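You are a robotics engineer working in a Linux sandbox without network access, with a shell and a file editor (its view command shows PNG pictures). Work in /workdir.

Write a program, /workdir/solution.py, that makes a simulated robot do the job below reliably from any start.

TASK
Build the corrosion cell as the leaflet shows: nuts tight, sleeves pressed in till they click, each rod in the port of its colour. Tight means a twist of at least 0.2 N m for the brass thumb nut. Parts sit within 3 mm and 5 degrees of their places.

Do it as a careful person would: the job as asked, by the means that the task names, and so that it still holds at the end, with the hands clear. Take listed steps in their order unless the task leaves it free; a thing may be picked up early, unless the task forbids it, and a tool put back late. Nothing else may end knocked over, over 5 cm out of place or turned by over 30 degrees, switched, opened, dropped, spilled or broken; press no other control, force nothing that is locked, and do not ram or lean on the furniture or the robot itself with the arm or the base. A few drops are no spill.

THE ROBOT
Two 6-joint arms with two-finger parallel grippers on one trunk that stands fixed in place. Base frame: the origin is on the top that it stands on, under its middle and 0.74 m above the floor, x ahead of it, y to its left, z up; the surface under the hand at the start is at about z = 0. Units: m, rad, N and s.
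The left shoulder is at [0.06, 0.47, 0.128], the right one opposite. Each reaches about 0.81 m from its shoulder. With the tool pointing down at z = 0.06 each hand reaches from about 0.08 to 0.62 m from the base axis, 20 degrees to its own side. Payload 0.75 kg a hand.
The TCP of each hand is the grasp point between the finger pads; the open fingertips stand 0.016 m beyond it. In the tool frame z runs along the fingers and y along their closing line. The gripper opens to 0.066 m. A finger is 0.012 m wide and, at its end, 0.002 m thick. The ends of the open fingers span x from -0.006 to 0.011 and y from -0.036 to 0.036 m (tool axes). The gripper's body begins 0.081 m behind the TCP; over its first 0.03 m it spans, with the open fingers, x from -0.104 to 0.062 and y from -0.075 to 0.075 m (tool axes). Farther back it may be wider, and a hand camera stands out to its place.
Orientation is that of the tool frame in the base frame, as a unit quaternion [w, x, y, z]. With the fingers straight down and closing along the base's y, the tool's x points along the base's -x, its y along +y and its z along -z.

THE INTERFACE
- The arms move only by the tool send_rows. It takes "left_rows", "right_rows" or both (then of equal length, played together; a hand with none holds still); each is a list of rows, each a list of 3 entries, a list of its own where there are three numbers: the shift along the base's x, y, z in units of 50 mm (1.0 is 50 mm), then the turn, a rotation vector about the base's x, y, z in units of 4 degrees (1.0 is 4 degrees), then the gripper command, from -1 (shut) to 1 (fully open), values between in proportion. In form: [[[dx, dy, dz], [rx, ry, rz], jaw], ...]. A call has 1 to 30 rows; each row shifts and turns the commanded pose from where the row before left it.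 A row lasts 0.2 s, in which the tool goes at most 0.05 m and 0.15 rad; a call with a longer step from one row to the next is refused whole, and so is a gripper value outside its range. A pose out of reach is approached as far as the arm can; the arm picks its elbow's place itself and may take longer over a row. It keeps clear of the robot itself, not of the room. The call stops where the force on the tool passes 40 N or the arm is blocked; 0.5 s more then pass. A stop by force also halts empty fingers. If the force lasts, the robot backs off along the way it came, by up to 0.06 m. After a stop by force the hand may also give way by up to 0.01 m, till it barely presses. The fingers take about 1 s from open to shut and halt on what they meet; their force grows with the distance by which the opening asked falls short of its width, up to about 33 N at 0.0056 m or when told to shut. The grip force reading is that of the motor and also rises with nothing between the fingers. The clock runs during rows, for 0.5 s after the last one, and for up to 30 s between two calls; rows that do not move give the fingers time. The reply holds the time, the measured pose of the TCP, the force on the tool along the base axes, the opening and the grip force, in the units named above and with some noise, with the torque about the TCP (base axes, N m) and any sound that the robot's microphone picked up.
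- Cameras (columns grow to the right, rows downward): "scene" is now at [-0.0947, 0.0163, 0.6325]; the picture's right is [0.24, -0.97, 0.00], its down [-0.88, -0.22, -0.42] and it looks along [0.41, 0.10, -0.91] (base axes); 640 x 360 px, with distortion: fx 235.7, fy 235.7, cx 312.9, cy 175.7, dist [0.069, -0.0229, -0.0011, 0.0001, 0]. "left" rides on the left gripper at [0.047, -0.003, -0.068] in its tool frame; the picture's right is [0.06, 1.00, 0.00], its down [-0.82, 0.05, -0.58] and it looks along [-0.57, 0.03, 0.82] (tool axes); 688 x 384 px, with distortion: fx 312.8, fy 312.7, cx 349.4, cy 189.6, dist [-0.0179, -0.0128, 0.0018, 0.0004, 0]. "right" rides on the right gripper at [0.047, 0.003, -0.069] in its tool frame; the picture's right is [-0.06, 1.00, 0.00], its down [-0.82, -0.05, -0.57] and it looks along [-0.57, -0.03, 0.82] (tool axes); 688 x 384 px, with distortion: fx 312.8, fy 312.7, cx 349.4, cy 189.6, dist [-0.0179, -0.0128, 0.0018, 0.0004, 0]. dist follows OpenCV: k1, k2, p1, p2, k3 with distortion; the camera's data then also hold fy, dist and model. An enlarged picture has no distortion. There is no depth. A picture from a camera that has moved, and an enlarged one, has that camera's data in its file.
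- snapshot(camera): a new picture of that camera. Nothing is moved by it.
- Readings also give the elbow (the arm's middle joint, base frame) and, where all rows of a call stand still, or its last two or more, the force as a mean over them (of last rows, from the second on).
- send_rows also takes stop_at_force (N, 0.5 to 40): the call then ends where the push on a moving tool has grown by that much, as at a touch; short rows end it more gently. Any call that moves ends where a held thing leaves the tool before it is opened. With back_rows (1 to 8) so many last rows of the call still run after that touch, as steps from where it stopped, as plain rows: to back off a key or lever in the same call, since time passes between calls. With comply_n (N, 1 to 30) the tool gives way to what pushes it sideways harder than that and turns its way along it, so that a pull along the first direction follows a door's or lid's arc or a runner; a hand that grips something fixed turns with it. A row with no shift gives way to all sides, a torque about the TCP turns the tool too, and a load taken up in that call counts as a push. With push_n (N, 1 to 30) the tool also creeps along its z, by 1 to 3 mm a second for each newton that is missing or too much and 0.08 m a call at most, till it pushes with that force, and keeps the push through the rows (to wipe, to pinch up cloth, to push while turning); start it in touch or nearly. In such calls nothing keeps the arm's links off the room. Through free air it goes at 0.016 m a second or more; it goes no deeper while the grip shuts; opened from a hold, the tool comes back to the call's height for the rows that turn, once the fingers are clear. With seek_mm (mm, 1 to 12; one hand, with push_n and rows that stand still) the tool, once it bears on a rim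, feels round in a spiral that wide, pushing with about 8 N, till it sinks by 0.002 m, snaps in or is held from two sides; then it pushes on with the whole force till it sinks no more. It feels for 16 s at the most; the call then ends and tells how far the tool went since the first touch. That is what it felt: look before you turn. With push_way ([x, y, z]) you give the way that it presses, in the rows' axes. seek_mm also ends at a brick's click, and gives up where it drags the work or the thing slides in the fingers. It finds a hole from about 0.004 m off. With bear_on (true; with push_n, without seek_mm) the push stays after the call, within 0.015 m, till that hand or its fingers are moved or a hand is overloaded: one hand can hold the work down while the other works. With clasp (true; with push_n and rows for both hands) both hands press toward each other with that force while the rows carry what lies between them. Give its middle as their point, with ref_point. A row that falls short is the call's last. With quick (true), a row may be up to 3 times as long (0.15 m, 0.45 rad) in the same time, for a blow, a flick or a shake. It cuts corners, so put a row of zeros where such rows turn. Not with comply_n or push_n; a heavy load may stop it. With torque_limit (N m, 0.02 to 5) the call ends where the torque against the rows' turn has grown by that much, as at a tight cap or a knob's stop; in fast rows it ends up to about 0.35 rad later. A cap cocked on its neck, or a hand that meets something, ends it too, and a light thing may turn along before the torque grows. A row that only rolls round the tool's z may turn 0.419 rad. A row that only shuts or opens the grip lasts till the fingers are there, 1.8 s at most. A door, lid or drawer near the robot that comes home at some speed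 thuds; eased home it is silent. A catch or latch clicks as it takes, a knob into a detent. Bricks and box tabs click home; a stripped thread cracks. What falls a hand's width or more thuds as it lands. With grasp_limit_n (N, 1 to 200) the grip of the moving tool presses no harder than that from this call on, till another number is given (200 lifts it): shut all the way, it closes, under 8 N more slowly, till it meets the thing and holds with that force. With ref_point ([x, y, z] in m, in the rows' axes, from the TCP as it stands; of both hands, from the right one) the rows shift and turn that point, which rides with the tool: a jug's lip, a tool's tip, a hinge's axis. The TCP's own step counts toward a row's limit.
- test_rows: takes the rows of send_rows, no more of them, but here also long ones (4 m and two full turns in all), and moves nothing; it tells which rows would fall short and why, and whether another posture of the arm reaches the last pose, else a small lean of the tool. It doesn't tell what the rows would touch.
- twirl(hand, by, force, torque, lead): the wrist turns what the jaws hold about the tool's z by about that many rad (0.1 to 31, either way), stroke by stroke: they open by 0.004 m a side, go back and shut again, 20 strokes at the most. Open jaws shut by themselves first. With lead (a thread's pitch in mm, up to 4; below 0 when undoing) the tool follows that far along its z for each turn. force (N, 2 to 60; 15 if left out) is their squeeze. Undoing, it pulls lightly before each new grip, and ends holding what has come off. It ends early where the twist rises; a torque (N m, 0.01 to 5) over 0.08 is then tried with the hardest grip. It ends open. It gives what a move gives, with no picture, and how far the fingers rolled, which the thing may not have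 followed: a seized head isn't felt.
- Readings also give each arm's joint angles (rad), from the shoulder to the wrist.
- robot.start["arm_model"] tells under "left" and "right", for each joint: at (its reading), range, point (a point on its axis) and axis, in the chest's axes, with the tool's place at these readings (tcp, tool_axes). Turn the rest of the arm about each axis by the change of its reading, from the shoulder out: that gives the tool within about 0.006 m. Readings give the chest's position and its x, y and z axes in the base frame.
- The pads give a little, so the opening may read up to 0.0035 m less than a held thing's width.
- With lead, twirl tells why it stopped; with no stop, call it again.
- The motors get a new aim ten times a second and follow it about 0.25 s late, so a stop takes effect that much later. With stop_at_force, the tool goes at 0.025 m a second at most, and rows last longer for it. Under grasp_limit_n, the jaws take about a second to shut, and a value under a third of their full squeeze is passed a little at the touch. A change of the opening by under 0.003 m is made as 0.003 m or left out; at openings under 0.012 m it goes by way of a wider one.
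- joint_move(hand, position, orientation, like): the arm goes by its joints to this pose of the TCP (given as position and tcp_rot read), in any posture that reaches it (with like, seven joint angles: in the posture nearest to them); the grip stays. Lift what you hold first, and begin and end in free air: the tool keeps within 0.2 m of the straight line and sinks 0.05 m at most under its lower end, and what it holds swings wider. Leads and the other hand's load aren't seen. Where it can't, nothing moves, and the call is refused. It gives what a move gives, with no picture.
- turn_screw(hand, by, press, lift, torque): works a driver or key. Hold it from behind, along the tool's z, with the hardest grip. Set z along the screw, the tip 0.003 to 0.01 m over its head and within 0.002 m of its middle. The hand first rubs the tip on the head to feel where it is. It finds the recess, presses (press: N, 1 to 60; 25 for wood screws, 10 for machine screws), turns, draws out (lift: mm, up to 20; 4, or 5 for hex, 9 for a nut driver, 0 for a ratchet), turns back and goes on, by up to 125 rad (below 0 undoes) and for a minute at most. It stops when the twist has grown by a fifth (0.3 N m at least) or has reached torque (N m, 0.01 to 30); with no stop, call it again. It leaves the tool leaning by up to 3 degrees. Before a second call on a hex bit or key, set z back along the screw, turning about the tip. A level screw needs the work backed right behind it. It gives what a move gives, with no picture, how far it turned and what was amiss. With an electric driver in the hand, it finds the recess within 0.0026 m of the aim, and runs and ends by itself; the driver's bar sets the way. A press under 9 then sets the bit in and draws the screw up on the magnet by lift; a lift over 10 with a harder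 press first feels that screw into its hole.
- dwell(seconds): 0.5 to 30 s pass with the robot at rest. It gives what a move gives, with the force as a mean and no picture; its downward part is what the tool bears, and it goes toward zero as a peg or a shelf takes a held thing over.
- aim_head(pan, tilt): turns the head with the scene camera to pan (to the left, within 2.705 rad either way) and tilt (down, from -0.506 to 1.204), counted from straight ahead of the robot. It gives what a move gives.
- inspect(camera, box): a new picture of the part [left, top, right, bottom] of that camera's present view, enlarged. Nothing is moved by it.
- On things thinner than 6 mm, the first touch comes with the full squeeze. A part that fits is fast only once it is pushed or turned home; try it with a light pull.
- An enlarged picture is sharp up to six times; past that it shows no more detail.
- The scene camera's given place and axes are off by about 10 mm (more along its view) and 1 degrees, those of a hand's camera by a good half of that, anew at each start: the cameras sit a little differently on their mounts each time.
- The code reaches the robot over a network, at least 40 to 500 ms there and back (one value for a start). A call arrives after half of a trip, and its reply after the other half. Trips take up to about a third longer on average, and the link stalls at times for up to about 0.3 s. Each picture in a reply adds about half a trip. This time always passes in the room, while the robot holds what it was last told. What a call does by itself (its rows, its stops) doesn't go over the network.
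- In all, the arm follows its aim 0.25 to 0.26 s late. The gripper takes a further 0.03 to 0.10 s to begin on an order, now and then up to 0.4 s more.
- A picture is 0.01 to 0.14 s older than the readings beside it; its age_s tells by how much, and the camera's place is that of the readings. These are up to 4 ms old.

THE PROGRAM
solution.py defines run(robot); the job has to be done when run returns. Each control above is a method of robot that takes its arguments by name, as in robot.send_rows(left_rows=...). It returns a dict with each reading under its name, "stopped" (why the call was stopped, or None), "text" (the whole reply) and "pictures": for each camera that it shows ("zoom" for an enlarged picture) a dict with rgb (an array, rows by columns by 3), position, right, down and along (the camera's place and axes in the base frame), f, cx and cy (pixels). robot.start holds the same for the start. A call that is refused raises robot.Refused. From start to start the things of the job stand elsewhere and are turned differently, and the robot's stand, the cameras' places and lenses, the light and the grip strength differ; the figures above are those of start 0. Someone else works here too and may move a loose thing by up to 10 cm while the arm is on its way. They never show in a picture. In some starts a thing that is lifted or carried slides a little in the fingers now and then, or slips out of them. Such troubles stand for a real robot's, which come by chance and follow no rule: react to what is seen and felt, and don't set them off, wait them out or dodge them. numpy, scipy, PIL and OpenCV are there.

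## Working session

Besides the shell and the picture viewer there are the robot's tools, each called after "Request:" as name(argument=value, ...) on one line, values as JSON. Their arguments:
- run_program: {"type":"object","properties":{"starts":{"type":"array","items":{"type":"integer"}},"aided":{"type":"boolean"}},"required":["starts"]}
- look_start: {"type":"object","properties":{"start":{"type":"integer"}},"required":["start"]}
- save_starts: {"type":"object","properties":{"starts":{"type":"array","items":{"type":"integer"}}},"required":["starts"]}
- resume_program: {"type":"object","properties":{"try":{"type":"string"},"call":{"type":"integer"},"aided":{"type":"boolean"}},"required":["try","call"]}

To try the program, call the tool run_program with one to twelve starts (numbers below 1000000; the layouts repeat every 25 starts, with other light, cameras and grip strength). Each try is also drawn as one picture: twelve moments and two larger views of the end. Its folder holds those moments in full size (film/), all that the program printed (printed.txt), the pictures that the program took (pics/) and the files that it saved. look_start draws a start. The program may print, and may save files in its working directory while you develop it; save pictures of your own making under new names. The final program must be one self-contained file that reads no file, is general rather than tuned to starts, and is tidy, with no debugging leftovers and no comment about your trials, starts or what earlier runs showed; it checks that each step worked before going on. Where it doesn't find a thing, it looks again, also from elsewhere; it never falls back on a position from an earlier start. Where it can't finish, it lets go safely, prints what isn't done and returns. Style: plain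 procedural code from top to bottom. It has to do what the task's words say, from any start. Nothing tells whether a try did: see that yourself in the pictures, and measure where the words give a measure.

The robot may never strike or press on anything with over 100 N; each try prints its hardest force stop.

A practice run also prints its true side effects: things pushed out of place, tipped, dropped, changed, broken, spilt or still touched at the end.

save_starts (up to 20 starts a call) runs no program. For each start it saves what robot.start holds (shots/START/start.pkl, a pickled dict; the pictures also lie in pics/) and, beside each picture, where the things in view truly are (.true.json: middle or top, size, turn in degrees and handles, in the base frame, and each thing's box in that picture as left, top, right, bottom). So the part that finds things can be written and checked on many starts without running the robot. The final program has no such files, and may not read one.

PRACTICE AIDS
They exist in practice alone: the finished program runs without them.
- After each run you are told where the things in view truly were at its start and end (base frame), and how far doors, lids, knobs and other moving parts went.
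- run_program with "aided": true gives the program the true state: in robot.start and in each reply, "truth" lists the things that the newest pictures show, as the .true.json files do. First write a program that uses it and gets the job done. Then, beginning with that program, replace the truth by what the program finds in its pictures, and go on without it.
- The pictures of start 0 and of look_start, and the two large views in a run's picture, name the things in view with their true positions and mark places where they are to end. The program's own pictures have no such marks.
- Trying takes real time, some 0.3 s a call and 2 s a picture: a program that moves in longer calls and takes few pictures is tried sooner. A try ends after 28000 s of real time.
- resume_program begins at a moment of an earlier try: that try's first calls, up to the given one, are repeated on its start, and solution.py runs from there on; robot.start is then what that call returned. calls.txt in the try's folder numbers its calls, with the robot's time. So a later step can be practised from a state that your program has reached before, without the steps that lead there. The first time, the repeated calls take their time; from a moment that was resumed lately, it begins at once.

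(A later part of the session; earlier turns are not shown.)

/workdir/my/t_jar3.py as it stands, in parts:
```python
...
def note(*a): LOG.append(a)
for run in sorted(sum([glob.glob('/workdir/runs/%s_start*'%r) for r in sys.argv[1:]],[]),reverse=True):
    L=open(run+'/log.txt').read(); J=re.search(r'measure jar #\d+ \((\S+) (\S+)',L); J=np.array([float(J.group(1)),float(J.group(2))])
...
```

Request:
run_program(starts=[300,301,302,303,304,305,306,307,308,309,310,311])

```text
start 300: the program ran to its end; ended at 1595 s after 868 calls; force stops 0; side effects: none; picture: runs/079_start300/film.png
truly, at the start (base frame, m): cell stand middle [0.163, -0.066, 0.06], turned -65.0 degrees; glass jar middle [0.121, 0.155, 0.041], turned -83.0 degrees; orange rim gasket middle [0.361, 0.117, 0.006], turned -66.0 degrees; white cell lid middle [0.322, 0.402, 0.014], turned -25.0 degrees; green specimen rod middle [0.38, -0.273, 0.077], turned -90.0 degrees; purple gas tube middle [0.38, -0.365, 0.068], turned -90.0 degrees; red graphite rod middle [0.38, -0.135, 0.068], turned -90.0 degrees; red graphite rod middle [0.38, -0.319, 0.068], turned -90.0 degrees; blue reference electrode middle [0.38, -0.227, 0.068], turned -90.0 degrees; yellow temperature probe middle [0.38, -0.181, 0.068], turned -90.0 degrees; brass thumb nut middle [0.26, -0.205, 0.008], turned -141.0 degrees; brass thumb nut middle [0.178, -0.325, 0.008], turned -135.0 degrees; brass thumb nut middle [0.279, -0.296, 0.008], turned -71.0 degrees; black port sleeve middle [0.235, -0.438, 0.012], turned -91.0 degrees; black port sleeve middle [0.202, -0.208, 0.012], turned -50.0 degrees; black port sleeve middle [0.059, -0.3, 0.012], turned 76.0 degrees
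truly, at the end (base frame, m): cell stand middle [0.163, -0.066, 0.06], turned -66.0 degrees; glass jar middle [0.163, -0.066, 0.05], turned -24.0 degrees; white cell lid middle [0.162, -0.065, 0.108], turned -66.0 degrees; green specimen rod middle [0.162, -0.066, 0.101], turned -90.0 degrees; purple gas tube middle [0.192, -0.052, 0.092], turned 95.0 degrees; red graphite rod middle [0.185, -0.089, 0.092], turned -75.0 degrees; red graphite rod middle [0.159, -0.033, 0.092], turned 120.0 degrees; blue reference electrode middle [0.131, -0.059, 0.092], turned -140.0 degrees; yellow temperature probe middle [0.146, -0.094, 0.092], turned -124.0 degrees; brass thumb nut middle [0.107, -0.033, 0.111], turned -105.0 degrees; brass thumb nut middle [0.222, -0.039, 0.111], turned -154.0 degrees; brass thumb nut middle [0.151, -0.13, 0.111], turned -72.0 degrees; black port sleeve middle [0.146, -0.094, 0.107], turned -21.0 degrees; black port sleeve middle [0.193, -0.052, 0.107], turned 46.0 degrees; black port sleeve middle [0.185, -0.09, 0.107], turned 96.0 degrees; black port sleeve middle [0.159, -0.033, 0.107], turned -9.0 degrees
The cell is built.

start 301: the program ran to its end; ended at 1584 s after 853 calls; force stops 0; side effects: none; picture: runs/079_start301/film.png
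truly, at the start (base frame, m): cell stand middle [0.174, -0.001, 0.06], turned -103.0 degrees; glass jar middle [0.088, 0.167, 0.041], turned -83.0 degrees; orange rim gasket middle [0.25, 0.191, 0.006], turned -68.0 degrees; white cell lid middle [0.233, 0.389, 0.014], turned 152.0 degrees; green specimen rod middle [0.293, -0.315, 0.077], turned -86.0 degrees; purple gas tube middle [0.299, -0.407, 0.068], turned -86.0 degrees; red graphite rod middle [0.285, -0.177, 0.068], turned -86.0 degrees; red graphite rod middle [0.296, -0.361, 0.068], turned -86.0 degrees; blue reference electrode middle [0.29, -0.269, 0.068], turned -86.0 degrees; yellow temperature probe middle [0.287, -0.223, 0.068], turned -86.0 degrees; brass thumb nut middle [0.062, -0.158, 0.008], turned -109.0 degrees; brass thumb nut middle [0.225, -0.471, 0.008], turned -143.0 degrees; brass thumb nut middle [0.128, -0.179, 0.008], turned 120.0 degrees; black port sleeve middle [0.109, -0.322, 0.012], turned 56.0 degrees; black port sleeve middle [0.316, -0.041, 0.012], turned -126.0 degrees; black port sleeve middle [0.152, -0.13, 0.012], turned -1.0 degrees
truly, at the end (base frame, m): cell stand middle [0.174, -0.001, 0.06], turned -103.0 degrees; glass jar middle [0.175, -0.001, 0.05], turned -44.0 degrees; white cell lid middle [0.175, -0.002, 0.108], turned -104.0 degrees; green specimen rod middle [0.175, -0.001, 0.101], turned -90.0 degrees; purple gas tube middle [0.207, -0.009, 0.092], turned 60.0 degrees; red graphite rod middle [0.192, 0.027, 0.092], turned -119.0 degrees; red graphite rod middle [0.177, -0.034, 0.092], turned 59.0 degrees; blue reference electrode middle [0.153, 0.024, 0.092], turned -6.0 degrees; yellow temperature probe middle [0.144, -0.014, 0.092], turned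 -159.0 degrees; brass thumb nut middle [0.15, 0.059, 0.111], turned 121.0 degrees; brass thumb nut middle [0.126, -0.045, 0.111], turned -71.0 degrees; brass thumb nut middle [0.237, -0.016, 0.111], turned -15.0 degrees; black port sleeve middle [0.177, -0.034, 0.107], turned 47.0 degrees; black port sleeve middle [0.175, -0.002, 0.125], turned 0.0 degrees; black port sleeve middle [0.144, -0.014, 0.107], turned -9.0 degrees; black port sleeve middle [0.192, 0.027, 0.107], turned 66.0 degrees
The cell is built.

start 302: the program ran to its end; ended at 1423 s after 858 calls; force stops 0; side effects: none; picture: runs/079_start302/film.png
truly, at the start (base frame, m): cell stand middle [0.326, -0.06, 0.06], turned -88.0 degrees; glass jar middle [0.158, -0.043, 0.041], turned -8.0 degrees; orange rim gasket middle [0.406, 0.137, 0.006], turned -106.0 degrees; white cell lid middle [0.314, 0.32, 0.014], turned -18.0 degrees; green specimen rod middle [0.409, -0.318, 0.077], turned -94.0 degrees; purple gas tube middle [0.403, -0.41, 0.068], turned -94.0 degrees; red graphite rod middle [0.419, -0.181, 0.068], turned -94.0 degrees; red graphite rod middle [0.406, -0.364, 0.068], turned -94.0 degrees; blue reference electrode middle [0.412, -0.273, 0.068], turned -94.0 degrees; yellow temperature probe middle [0.416, -0.227, 0.068], turned -94.0 degrees; brass thumb nut middle [0.188, -0.137, 0.008], turned 78.0 degrees; brass thumb nut middle [0.139, -0.234, 0.008], turned -49.0 degrees; brass thumb nut middle [0.28, -0.341, 0.008], turned -164.0 degrees; black port sleeve middle [0.448, -0.062, 0.012], turned -96.0 degrees; black port sleeve middle [0.273, -0.182, 0.012], turned 177.0 degrees; black port sleeve middle [0.487, -0.466, 0.012], turned -170.0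 degrees
truly, at the end (base frame, m): cell stand middle [0.326, -0.061, 0.06], turned -89.0 degrees; glass jar middle [0.327, -0.06, 0.05], turned -62.0 degrees; white cell lid middle [0.326, -0.061, 0.108], turned -89.0 degrees; green specimen rod middle [0.327, -0.061, 0.101], turned -108.0 degrees; purple gas tube middle [0.36, -0.06, 0.092], turned -92.0 degrees; red graphite rod middle [0.338, -0.092, 0.092], turned -93.0 degrees; red graphite rod middle [0.336, -0.029, 0.092], turned 62.0 degrees; blue reference electrode middle [0.3, -0.042, 0.092], turned -152.0 degrees; yellow temperature probe middle [0.301, -0.081, 0.092], turned -143.0 degrees; brass thumb nut middle [0.287, -0.009, 0.111], turned -79.0 degrees; brass thumb nut middle [0.391, -0.059, 0.111], turned -63.0 degrees; brass thumb nut middle [0.29, -0.115, 0.111], turned -141.0 degrees; black port sleeve middle [0.326, -0.061, 0.125], turned -180.0 degrees; black port sleeve middle [0.359, -0.06, 0.107], turned 173.0 degrees; black port sleeve middle [0.337, -0.092, 0.107], turned -94.0 degrees; black port sleeve middle [0.336, -0.029, 0.107], turned -55.0 degrees
The cell is built.

start 303: the program ran to its end; ended at 1619 s after 856 calls; force stops 0; side effects: none; picture: runs/079_start303/film.png
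truly, at the start (base frame, m): cell stand middle [0.201, 0.011, 0.06], turned 84.0 degrees; glass jar middle [0.195, 0.169, 0.041], turned -81.0 degrees; orange rim gasket middle [0.365, 0.076, 0.006], turned 80.0 degrees; white cell lid middle [0.446, 0.364, 0.014], turned 111.0 degrees; green specimen rod middle [0.357, -0.321, 0.077], turned -92.0 degrees; purple gas tube middle [0.354, -0.413, 0.068], turned -92.0 degrees; red graphite rod middle [0.36, -0.183, 0.068], turned -92.0 degrees; red graphite rod middle [0.355, -0.367, 0.068], turned -92.0 degrees; blue reference electrode middle [0.358, -0.275, 0.068], turned -92.0 degrees; yellow temperature probe middle [0.359, -0.229, 0.068], turned -92.0 degrees; brass thumb nut middle [0.054, -0.152, 0.008], turned -156.0 degrees; brass thumb nut middle [0.241, -0.142, 0.008], turned -91.0 degrees; brass thumb nut middle [0.424, -0.313, 0.008], turned -32.0 degrees; black port sleeve middle [0.366, -0.116, 0.012], turned -125.0 degrees; black port sleeve middle [0.119, -0.283, 0.012], turned 152.0 degrees; black port sleeve middle [0.184, -0.309, 0.012], turned 141.0 degrees
truly, at the end (base frame, m): cell stand middle [0.201, 0.011, 0.06], turned 83.0 degrees; glass jar middle [0.201, 0.011, 0.05], turned -132.0 degrees; white cell lid middle [0.2, 0.011, 0.108], turned 83.0 degrees; green specimen rod middle [0.201, 0.011, 0.101], turned -92.0 degrees; purple gas tube middle [0.168, 0.015, 0.092], turned -117.0 degrees; red graphite rod middle [0.187, -0.019, 0.092], turned -97.0 degrees; red graphite rod middle [0.194, 0.043, 0.092], turned -77.0 degrees; blue reference electrode middle [0.225, -0.012, 0.092], turned 3.0 degrees; yellow temperature probe middle [0.229, 0.026, 0.092], turned -157.0 degrees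; brass thumb nut middle [0.136, 0.019, 0.111], turned -180.0 degrees; brass thumb nut middle [0.231, -0.046, 0.111], turned -128.0 degrees; brass thumb nut middle [0.244, 0.06, 0.111], turned -128.0 degrees; black port sleeve middle [0.168, 0.015, 0.107], turned -155.0 degrees; black port sleeve middle [0.187, -0.019, 0.107], turned 156.0 degrees; black port sleeve middle [0.2, 0.011, 0.125], turned 166.0 degrees; black port sleeve middle [0.225, -0.012, 0.107], turned 27.0 degrees
Trouble: the jar is not where it was
The cell is built.

start 304: the program ran to its end; ended at 1556 s after 862 calls; force stops 0; side effects: none; picture: runs/079_start304/film.png
truly, at the start (base frame, m): cell stand middle [0.242, -0.028, 0.06], turned -92.0 degrees; glass jar middle [0.167, 0.173, 0.041], turned -104.0 degrees; orange rim gasket middle [0.354, 0.145, 0.006], turned -102.0 degrees; white cell lid middle [0.286, 0.358, 0.014], turned 43.0 degrees; green specimen rod middle [0.388, -0.201, 0.077], turned -89.0 degrees; purple gas tube middle [0.389, -0.293, 0.068], turned -89.0 degrees; red graphite rod middle [0.385, -0.063, 0.068], turned -89.0 degrees; red graphite rod middle [0.388, -0.247, 0.068], turned -89.0 degrees; blue reference electrode middle [0.387, -0.155, 0.068], turned -89.0 degrees; yellow temperature probe middle [0.386, -0.109, 0.068], turned -89.0 degrees; brass thumb nut middle [0.309, -0.187, 0.008], turned -150.0 degrees; brass thumb nut middle [0.378, -0.375, 0.008], turned 164.0 degrees; brass thumb nut middle [0.168, -0.333, 0.008], turned 53.0 degrees; black port sleeve middle [0.126, -0.077, 0.012], turned 99.0 degrees; black port sleeve middle [0.393, -0.506, 0.012], turned -110.0 degrees; black port sleeve middle [0.547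, -0.245, 0.012], turned 79.0 degrees
truly, at the end (base frame, m): cell stand middle [0.241, -0.03, 0.06], turned -92.0 degrees; glass jar middle [0.241, -0.029, 0.05], turned -71.0 degrees; orange rim gasket middle [0.241, -0.03, 0.088], turned -126.0 degrees; white cell lid middle [0.241, -0.03, 0.108], turned -92.0 degrees; green specimen rod middle [0.241, -0.03, 0.101], turned -107.0 degrees; purple gas tube middle [0.274, -0.031, 0.092], turned 29.0 degrees; red graphite rod middle [0.25, -0.061, 0.092], turned -96.0 degrees; red graphite rod middle [0.253, 0.001, 0.092], turned -111.0 degrees; blue reference electrode middle [0.215, -0.009, 0.092], turned -137.0 degrees; yellow temperature probe middle [0.214, -0.048, 0.092], turned -152.0 degrees; brass thumb nut middle [0.205, 0.025, 0.111], turned 139.0 degrees; brass thumb nut middle [0.202, -0.082, 0.111], turned 138.0 degrees; brass thumb nut middle [0.306, -0.032, 0.111], turned -36.0 degrees; black port sleeve middle [0.214, -0.048, 0.107], turned 125.0 degrees; black port sleeve middle [0.274, -0.031, 0.107], turned -77.0 degrees; black port sleeve middle [0.241, -0.03, 0.125], turned 147.0 degrees
The cell is built.

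start 305: the program ran to its end; ended at 1526 s after 867 calls; force stops 0; side effects: none; picture: runs/079_start305/film.png
truly, at the start (base frame, m): cell stand middle [0.157, 0.018, 0.06], turned -106.0 degrees; glass jar middle [0.395, 0.381, 0.041], turned -134.0 degrees; orange rim gasket middle [0.349, 0.078, 0.006], turned 78.0 degrees; white cell lid middle [0.208, 0.265, 0.014], turned -79.0 degrees; green specimen rod middle [0.391, -0.258, 0.077], turned -91.0 degrees; purple gas tube middle [0.39, -0.35, 0.068], turned -91.0 degrees; red graphite rod middle [0.393, -0.12, 0.068], turned -91.0 degrees; red graphite rod middle [0.39, -0.304, 0.068], turned -91.0 degrees; blue reference electrode middle [0.392, -0.212, 0.068], turned -91.0 degrees; yellow temperature probe middle [0.392, -0.166, 0.068], turned -91.0 degrees; brass thumb nut middle [0.455, -0.451, 0.008], turned -9.0 degrees; brass thumb nut middle [0.128, -0.119, 0.008], turned 106.0 degrees; brass thumb nut middle [0.352, -0.421, 0.008], turned 6.0 degrees; black port sleeve middle [0.318, -0.029, 0.012], turned -155.0 degrees; black port sleeve middle [0.303, -0.373, 0.012], turned -134.0 degrees; black port sleeve middle [0.282, -0.094, 0.012], turned -172.0 degrees
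truly, at the end (base frame, m): cell stand middle [0.157, 0.019, 0.06], turned -106.0 degrees; glass jar middle [0.156, 0.018, 0.05], turned -176.0 degrees; white cell lid middle [0.157, 0.019, 0.108], turned -106.0 degrees; green specimen rod middle [0.157, 0.019, 0.101], turned -91.0 degrees; purple gas tube middle [0.189, 0.01, 0.092], turned 23.0 degrees; red graphite rod middle [0.175, 0.046, 0.092], turned -125.0 degrees; red graphite rod middle [0.158, -0.014, 0.092], turned -102.0 degrees; blue reference electrode middle [0.137, 0.045, 0.092], turned -14.0 degrees; yellow temperature probe middle [0.126, 0.008, 0.092], turned -157.0 degrees; brass thumb nut middle [0.107, -0.022, 0.111], turned 42.0 degrees; brass thumb nut middle [0.135, 0.08, 0.111], turned 40.0 degrees; brass thumb nut middle [0.22, 0.001, 0.111], turned 105.0 degrees; black port sleeve middle [0.158, -0.014, 0.107], turned -106.0 degrees; black port sleeve middle [0.189, 0.01, 0.107], turned 29.0 degrees; black port sleeve middle [0.157, 0.019, 0.125], turned 177.0 degrees; black port sleeve middle [0.137, 0.045, 0.107], turned 18.0 degrees
The cell is built.

start 306: the program ran to its end; ended at 1667 s after 913 calls; force stops 1, the hardest at 40 N; side effects: none; picture: runs/079_start306/film.png
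truly, at the start (base frame, m): cell stand middle [0.307, -0.006, 0.06], turned -97.0 degrees; glass jar middle [0.142, 0.143, 0.041], turned -95.0 degrees; orange rim gasket middle [0.362, 0.163, 0.006], turned -81.0 degrees; white cell lid middle [0.27, 0.365, 0.014], turned -132.0 degrees; green specimen rod middle [0.38, -0.273, 0.077], turned -90.0 degrees; purple gas tube middle [0.38, -0.365, 0.068], turned -90.0 degrees; red graphite rod middle [0.38, -0.135, 0.068], turned -90.0 degrees; red graphite rod middle [0.38, -0.319, 0.068], turned -90.0 degrees; blue reference electrode middle [0.38, -0.227, 0.068], turned -90.0 degrees; yellow temperature probe middle [0.38, -0.181, 0.068], turned -90.0 degrees; brass thumb nut middle [0.363, -0.488, 0.008], turned -20.0 degrees; brass thumb nut middle [0.314, -0.423, 0.008], turned -35.0 degrees; brass thumb nut middle [0.266, -0.15, 0.008], turned 106.0 degrees; black port sleeve middle [0.217, -0.134, 0.012], turned -89.0 degrees; black port sleeve middle [0.18, -0.093, 0.012], turned 58.0 degrees; black port sleeve middle [0.143, -0.173, 0.012], turned 13.0 degrees
truly, at the end (base frame, m): cell stand middle [0.308, -0.006, 0.06], turned -97.0 degrees; glass jar middle [0.308, -0.006, 0.05], turned -53.0 degrees; white cell lid middle [0.308, -0.006, 0.108], turned -97.0 degrees; green specimen rod middle [0.308, -0.006, 0.101], turned -106.0 degrees; purple gas tube middle [0.341, -0.01, 0.092], turned -107.0 degrees; red graphite rod middle [0.322, 0.024, 0.092], turned -116.0 degrees; red graphite rod middle [0.315, -0.038, 0.092], turned -106.0 degrees; blue reference electrode middle [0.284, 0.017, 0.092], turned -122.0 degrees; yellow temperature probe middle [0.279, -0.022, 0.092], turned -151.0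 degrees; brass thumb nut middle [0.264, -0.055, 0.111], turned 40.0 degrees; brass thumb nut middle [0.277, 0.051, 0.111], turned -40.0 degrees; brass thumb nut middle [0.372, -0.014, 0.111], turned -6.0 degrees; black port sleeve middle [0.284, 0.017, 0.107], turned 146.0 degrees; black port sleeve middle [0.322, 0.024, 0.107], turned 147.0 degrees; black port sleeve middle [0.279, -0.022, 0.107], turned -4.0 degrees; black port sleeve middle [0.341, -0.01, 0.107], turned 166.0 degrees
Trouble: the sleeve is not where it was
The cell is built.

start 307: the program ran to its end; ended at 2040 s after 1048 calls; force stops 0; side effects: none; picture: runs/079_start307/film.png
truly, at the start (base frame, m): cell stand middle [0.33, 0.0, 0.06], turned -90.0 degrees; glass jar middle [0.205, 0.16, 0.041], turned -85.0 degrees; orange rim gasket middle [0.424, 0.176, 0.006], turned -84.0 degrees; white cell lid middle [0.336, 0.39, 0.014], turned 139.0 degrees; green specimen rod middle [0.45, -0.31, 0.077], turned -90.0 degrees; purple gas tube middle [0.451, -0.402, 0.068], turned -90.0 degrees; red graphite rod middle [0.449, -0.172, 0.068], turned -90.0 degrees; red graphite rod middle [0.451, -0.356, 0.068], turned -90.0 degrees; blue reference electrode middle [0.45, -0.264, 0.068], turned -90.0 degrees; yellow temperature probe middle [0.45, -0.218, 0.068], turned -90.0 degrees; brass thumb nut middle [0.563, -0.232, 0.008], turned 84.0 degrees; brass thumb nut middle [0.514, -0.326, 0.008], turned -59.0 degrees; brass thumb nut middle [0.247, -0.443, 0.008], turned 116.0 degrees; black port sleeve middle [0.32, -0.131, 0.012], turned -115.0 degrees; black port sleeve middle [0.257, -0.222, 0.012], turned -22.0 degrees; black port sleeve middle [0.389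, -0.269, 0.012], turned -109.0 degrees
truly, at the end (base frame, m): cell stand middle [0.33, 0.0, 0.06], turned -90.0 degrees; glass jar middle [0.33, 0.0, 0.05], turned -52.0 degrees; white cell lid middle [0.33, 0.0, 0.108], turned -90.0 degrees; green specimen rod middle [0.33, 0.0, 0.101], turned -114.0 degrees; purple gas tube middle [0.363, 0.0, 0.092], turned -90.0 degrees; red graphite rod middle [0.341, 0.031, 0.092], turned -110.0 degrees; red graphite rod middle [0.34, -0.031, 0.092], turned -95.0 degrees; blue reference electrode middle [0.304, 0.02, 0.092], turned -115.0 degrees; yellow temperature probe middle [0.304, -0.019, 0.092], turned -150.0 degrees; brass thumb nut middle [0.293, -0.054, 0.111], turned 117.0 degrees; brass thumb nut middle [0.395, 0.0, 0.111], turned 140.0 degrees; brass thumb nut middle [0.293, 0.053, 0.111], turned 30.0 degrees; black port sleeve middle [0.303, -0.019, 0.107], turned -124.0 degrees; black port sleeve middle [0.304, 0.02, 0.107], turned -132.0 degrees; black port sleeve middle [0.34, -0.031, 0.107], turned 62.0 degrees; black port sleeve middle [0.341, 0.031, 0.107], turned 91.0 degrees
Trouble: the lid is not where it was
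Trouble: the fingers lost a nut
Trouble: the hand has drifted off a nut's axis
The cell is built.

start 308: the program ran to its end; ended at 1724 s after 894 calls; force stops 0; side effects: none; picture: runs/079_start308/film.png
truly, at the start (base frame, m): cell stand middle [0.279, 0.002, 0.06], turned -5.0 degrees; glass jar middle [0.284, 0.18, 0.041], turned -65.0 degrees; orange rim gasket middle [0.432, 0.207, 0.006], turned -86.0 degrees; white cell lid middle [0.326, 0.382, 0.014], turned 175.0 degrees; green specimen rod middle [0.394, -0.308, 0.077], turned -93.0 degrees; purple gas tube middle [0.389, -0.4, 0.068], turned -93.0 degrees; red graphite rod middle [0.401, -0.17, 0.068], turned -93.0 degrees; red graphite rod middle [0.391, -0.354, 0.068], turned -93.0 degrees; blue reference electrode middle [0.396, -0.262, 0.068], turned -93.0 degrees; yellow temperature probe middle [0.399, -0.216, 0.068], turned -93.0 degrees; brass thumb nut middle [0.358, -0.504, 0.008], turned -88.0 degrees; brass thumb nut middle [0.281, -0.306, 0.008], turned 49.0 degrees; brass thumb nut middle [0.293, -0.167, 0.008], turned -159.0 degrees; black port sleeve middle [0.251, -0.375, 0.012], turned -37.0 degrees; black port sleeve middle [0.467, -0.324, 0.012], turned 2.0 degrees; black port sleeve middle [0.405, 0.023, 0.012], turned 118.0 degrees
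truly, at the end (base frame, m): cell stand middle [0.278, -0.001, 0.06], turned -6.0 degrees; glass jar middle [0.278, -0.002, 0.05], turned -130.0 degrees; white cell lid middle [0.278, -0.001, 0.108], turned -6.0 degrees; green specimen rod middle [0.277, -0.001, 0.101], turned -108.0 degrees; purple gas tube middle [0.281, 0.032, 0.092], turned -39.0 degrees; red graphite rod middle [0.248, 0.013, 0.092], turned -178.0 degrees; red graphite rod middle [0.31, 0.006, 0.092], turned 2.0 degrees; blue reference electrode middle [0.256, -0.026, 0.092], turned -84.0 degrees; yellow temperature probe middle [0.294, -0.029, 0.092], turned -88.0 degrees; brass thumb nut middle [0.327, -0.043, 0.111], turned -78.0 degrees; brass thumb nut middle [0.221, -0.033, 0.111], turned 115.0 degrees; brass thumb nut middle [0.284, 0.064, 0.111], turned 162.0 degrees; black port sleeve middle [0.294, -0.03, 0.107], turned 47.0 degrees; black port sleeve middle [0.247, 0.013, 0.107], turned -37.0 degrees; black port sleeve middle [0.281, 0.032, 0.107], turned -166.0 degrees; black port sleeve middle [0.31, 0.006, 0.107], turned 30.0 degrees
Trouble: the left hand does not get to its place
The cell is built.

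start 309: the program ran to its end; ended at 1501 s after 860 calls; force stops 0; side effects: none; picture: runs/079_start309/film.png
truly, at the start (base frame, m): cell stand middle [0.186, 0.011, 0.06], turned 96.0 degrees; glass jar middle [0.207, 0.177, 0.041], turned -103.0 degrees; orange rim gasket middle [0.354, 0.181, 0.006], turned -102.0 degrees; white cell lid middle [0.305, 0.372, 0.014], turned -60.0 degrees; green specimen rod middle [0.361, -0.3, 0.077], turned -89.0 degrees; purple gas tube middle [0.362, -0.392, 0.068], turned -89.0 degrees; red graphite rod middle [0.359, -0.162, 0.068], turned -89.0 degrees; red graphite rod middle [0.362, -0.346, 0.068], turned -89.0 degrees; blue reference electrode middle [0.36, -0.254, 0.068], turned -89.0 degrees; yellow temperature probe middle [0.36, -0.208, 0.068], turned -89.0 degrees; brass thumb nut middle [0.324, 0.062, 0.008], turned -56.0 degrees; brass thumb nut middle [0.295, -0.486, 0.008], turned 164.0 degrees; brass thumb nut middle [0.424, -0.265, 0.008], turned -3.0 degrees; black port sleeve middle [0.393, -0.027, 0.012], turned -151.0 degrees; black port sleeve middle [0.344, -0.024, 0.012], turned 65.0 degrees; black port sleeve middle [0.475, -0.383, 0.012], turned -136.0 degrees
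truly, at the end (base frame, m): cell stand middle [0.183, 0.01, 0.06], turned 95.0 degrees; glass jar middle [0.183, 0.009, 0.05], turned -176.0 degrees; white cell lid middle [0.183, 0.01, 0.108], turned 95.0 degrees; green specimen rod middle [0.183, 0.01, 0.101], turned -99.0 degrees; purple gas tube middle [0.15, 0.007, 0.092], turned -64.0 degrees; red graphite rod middle [0.176, -0.022, 0.092], turned -109.0 degrees; red graphite rod middle [0.17, 0.041, 0.092], turned 106.0 degrees; blue reference electrode middle [0.211, -0.006, 0.092], turned 30.0 degrees; yellow temperature probe middle [0.208, 0.032, 0.092], turned -144.0 degrees; brass thumb nut middle [0.215, 0.066, 0.111], turned 127.0 degrees; brass thumb nut middle [0.225, -0.04, 0.111], turned -135.0 degrees; brass thumb nut middle [0.118, 0.004, 0.111], turned 41.0 degrees; black port sleeve middle [0.208, 0.032, 0.107], turned -106.0 degrees; black port sleeve middle [0.17, 0.04, 0.107], turned 115.0 degrees; black port sleeve middle [0.183, 0.01, 0.125], turned -71.0 degrees; black port sleeve middle [0.15, 0.007, 0.107], turned 22.0 degrees
Trouble: the lid is not where it was
Trouble: the fingers lost a nut
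The cell is built.

start 310: the program ran to its end; ended at 1450 s after 875 calls; force stops 0; side effects: none; picture: runs/079_start310/film.png
truly, at the start (base frame, m): cell stand middle [0.165, -0.029, 0.06], turned 168.0 degrees; glass jar middle [0.198, 0.162, 0.041], turned -71.0 degrees; orange rim gasket middle [0.359, 0.186, 0.006], turned -109.0 degrees; white cell lid middle [0.256, 0.371, 0.014], turned 97.0 degrees; green specimen rod middle [0.348, -0.269, 0.077], turned -97.0 degrees; purple gas tube middle [0.336, -0.36, 0.068], turned -97.0 degrees; red graphite rod middle [0.365, -0.132, 0.068], turned -97.0 degrees; red graphite rod middle [0.342, -0.315, 0.068], turned -97.0 degrees; blue reference electrode middle [0.354, -0.223, 0.068], turned -97.0 degrees; yellow temperature probe middle [0.359, -0.178, 0.068], turned -97.0 degrees; brass thumb nut middle [0.461, -0.289, 0.008], turned -121.0 degrees; brass thumb nut middle [0.535, -0.268, 0.008], turned 122.0 degrees; brass thumb nut middle [0.259, -0.167, 0.008], turned 108.0 degrees; black port sleeve middle [0.256, -0.421, 0.012], turned 96.0 degrees; black port sleeve middle [0.171, -0.213, 0.012], turned 94.0 degrees; black port sleeve middle [0.325, 0.031, 0.012], turned -135.0 degrees
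truly, at the end (base frame, m): cell stand middle [0.165, -0.03, 0.06], turned 168.0 degrees; glass jar middle [0.166, -0.029, 0.05], turned 6.0 degrees; white cell lid middle [0.165, -0.03, 0.108], turned 168.0 degrees; green specimen rod middle [0.166, -0.03, 0.101], turned -95.0 degrees; purple gas tube middle [0.159, -0.062, 0.092], turned -40.0 degrees; red graphite rod middle [0.133, -0.033, 0.092], turned -150.0 degrees; red graphite rod middle [0.194, -0.047, 0.092], turned -45.0 degrees; blue reference electrode middle [0.19, -0.009, 0.092], turned 50.0 degrees; yellow temperature probe middle [0.153, 0.0, 0.092], turned -70.0 degrees; brass thumb nut middle [0.225, -0.005, 0.111], turned -60.0 degrees; brass thumb nut middle [0.121, 0.018, 0.111], turned 144.0 degrees; brass thumb nut middle [0.151, -0.093, 0.111], turned 57.0 degrees; black port sleeve middle [0.158, -0.062, 0.107], turned 173.0 degrees; black port sleeve middle [0.133, -0.033, 0.107], turned 62.0 degrees; black port sleeve middle [0.152, 0.0, 0.107], turned -97.0 degrees; black port sleeve middle [0.19, -0.008, 0.107], turned 178.0 degrees
Trouble: the jar is not where it was
The cell is built.

start 311: the program ran to its end; ended at 1494 s after 871 calls; force stops 0; side effects: none; picture: runs/079_start311/film.png
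truly, at the start (base frame, m): cell stand middle [0.252, -0.006, 0.06], turned -93.0 degrees; glass jar middle [0.172, 0.195, 0.041], turned -63.0 degrees; orange rim gasket middle [0.359, 0.194, 0.006], turned -93.0 degrees; white cell lid middle [0.36, 0.36, 0.014], turned 80.0 degrees; green specimen rod middle [0.393, -0.292, 0.077], turned -87.0 degrees; purple gas tube middle [0.397, -0.384, 0.068], turned -87.0 degrees; red graphite rod middle [0.386, -0.154, 0.068], turned -87.0 degrees; red graphite rod middle [0.395, -0.338, 0.068], turned -87.0 degrees; blue reference electrode middle [0.391, -0.246, 0.068], turned -87.0 degrees; yellow temperature probe middle [0.388, -0.2, 0.068], turned -87.0 degrees; brass thumb nut middle [0.369, -0.47, 0.008], turned 104.0 degrees; brass thumb nut middle [0.234, -0.202, 0.008], turned -105.0 degrees; brass thumb nut middle [0.125, -0.032, 0.008], turned -28.0 degrees; black port sleeve middle [0.265, -0.141, 0.012], turned 36.0 degrees; black port sleeve middle [0.395, 0.016, 0.012], turned -8.0 degrees; black port sleeve middle [0.393, -0.102, 0.012], turned -71.0 degrees
truly, at the end (base frame, m): cell stand middle [0.252, -0.007, 0.06], turned -94.0 degrees; glass jar middle [0.252, -0.006, 0.05], turned -32.0 degrees; white cell lid middle [0.252, -0.007, 0.108], turned -94.0 degrees; green specimen rod middle [0.252, -0.007, 0.101], turned -98.0 degrees; purple gas tube middle [0.284, -0.01, 0.092], turned 42.0 degrees; red graphite rod middle [0.264, 0.024, 0.092], turned -106.0 degrees; red graphite rod middle [0.26, -0.039, 0.092], turned 69.0 degrees; blue reference electrode middle [0.227, 0.014, 0.092], turned -131.0 degrees; yellow temperature probe middle [0.224, -0.025, 0.092], turned -146.0 degrees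; brass thumb nut middle [0.211, -0.057, 0.111], turned 61.0 degrees; brass thumb nut middle [0.317, -0.012, 0.111], turned -102.0 degrees; brass thumb nut middle [0.219, 0.049, 0.111], turned -13.0 degrees; black port sleeve middle [0.224, -0.025, 0.107], turned 13.0 degrees; black port sleeve middle [0.264, 0.023, 0.107], turned -141.0 degrees; black port sleeve middle [0.285, -0.01, 0.107], turned -139.0 degrees; black port sleeve middle [0.252, -0.007, 0.125], turned -122.0 degrees
Trouble: the sleeve is not where it was
The cell is built.
```

```bash
cd /workdir && cmp solution.py runs/079_start300/solution.py && cp solution.py my/backup/solution_079.py; cat > my/ends.py <<'E'
import glob,cv2,numpy as np,sys
ims=[]
for d in sorted(glob.glob('runs/%s_start*'%sys.argv[1])):
    f=sorted(glob.glob(d+'/film/11_*.png'))[0]
    im=cv2.imread(f); im=cv2.resize(im,(520,int(im.shape[0]*520/im.shape[1])),interpolation=cv2.INTER_AREA)
    cv2.putText(im,d.split('_')[-1],(5,20),0,0.6,(0,0,255),2); ims.append(im)
while len(ims)%3: ims.append(ims[0]*0)
cv2.imwrite('my/ends_%s.png'%sys.argv[1],np.vstack([np.hstack(ims[i:i+3]) for i in range(0,len(ims),3)]))
E
python3 my/ends.py 079; ls runs/079_start307; ls runs/079_start307/pics | wc -l; ls runs/079_start307/pics | head -5; tail -3 runs/079_start307/calls.txt
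```

```text
calls.txt
film
film.png
pics
printed.txt
solution.py
610
000_left.json
000_left.png
000_right.json
000_right.png
000_scene.json
1046 2031.1 s send_rows
1047 2033.5 s send_rows
1048 2040.1 s send_rows
```

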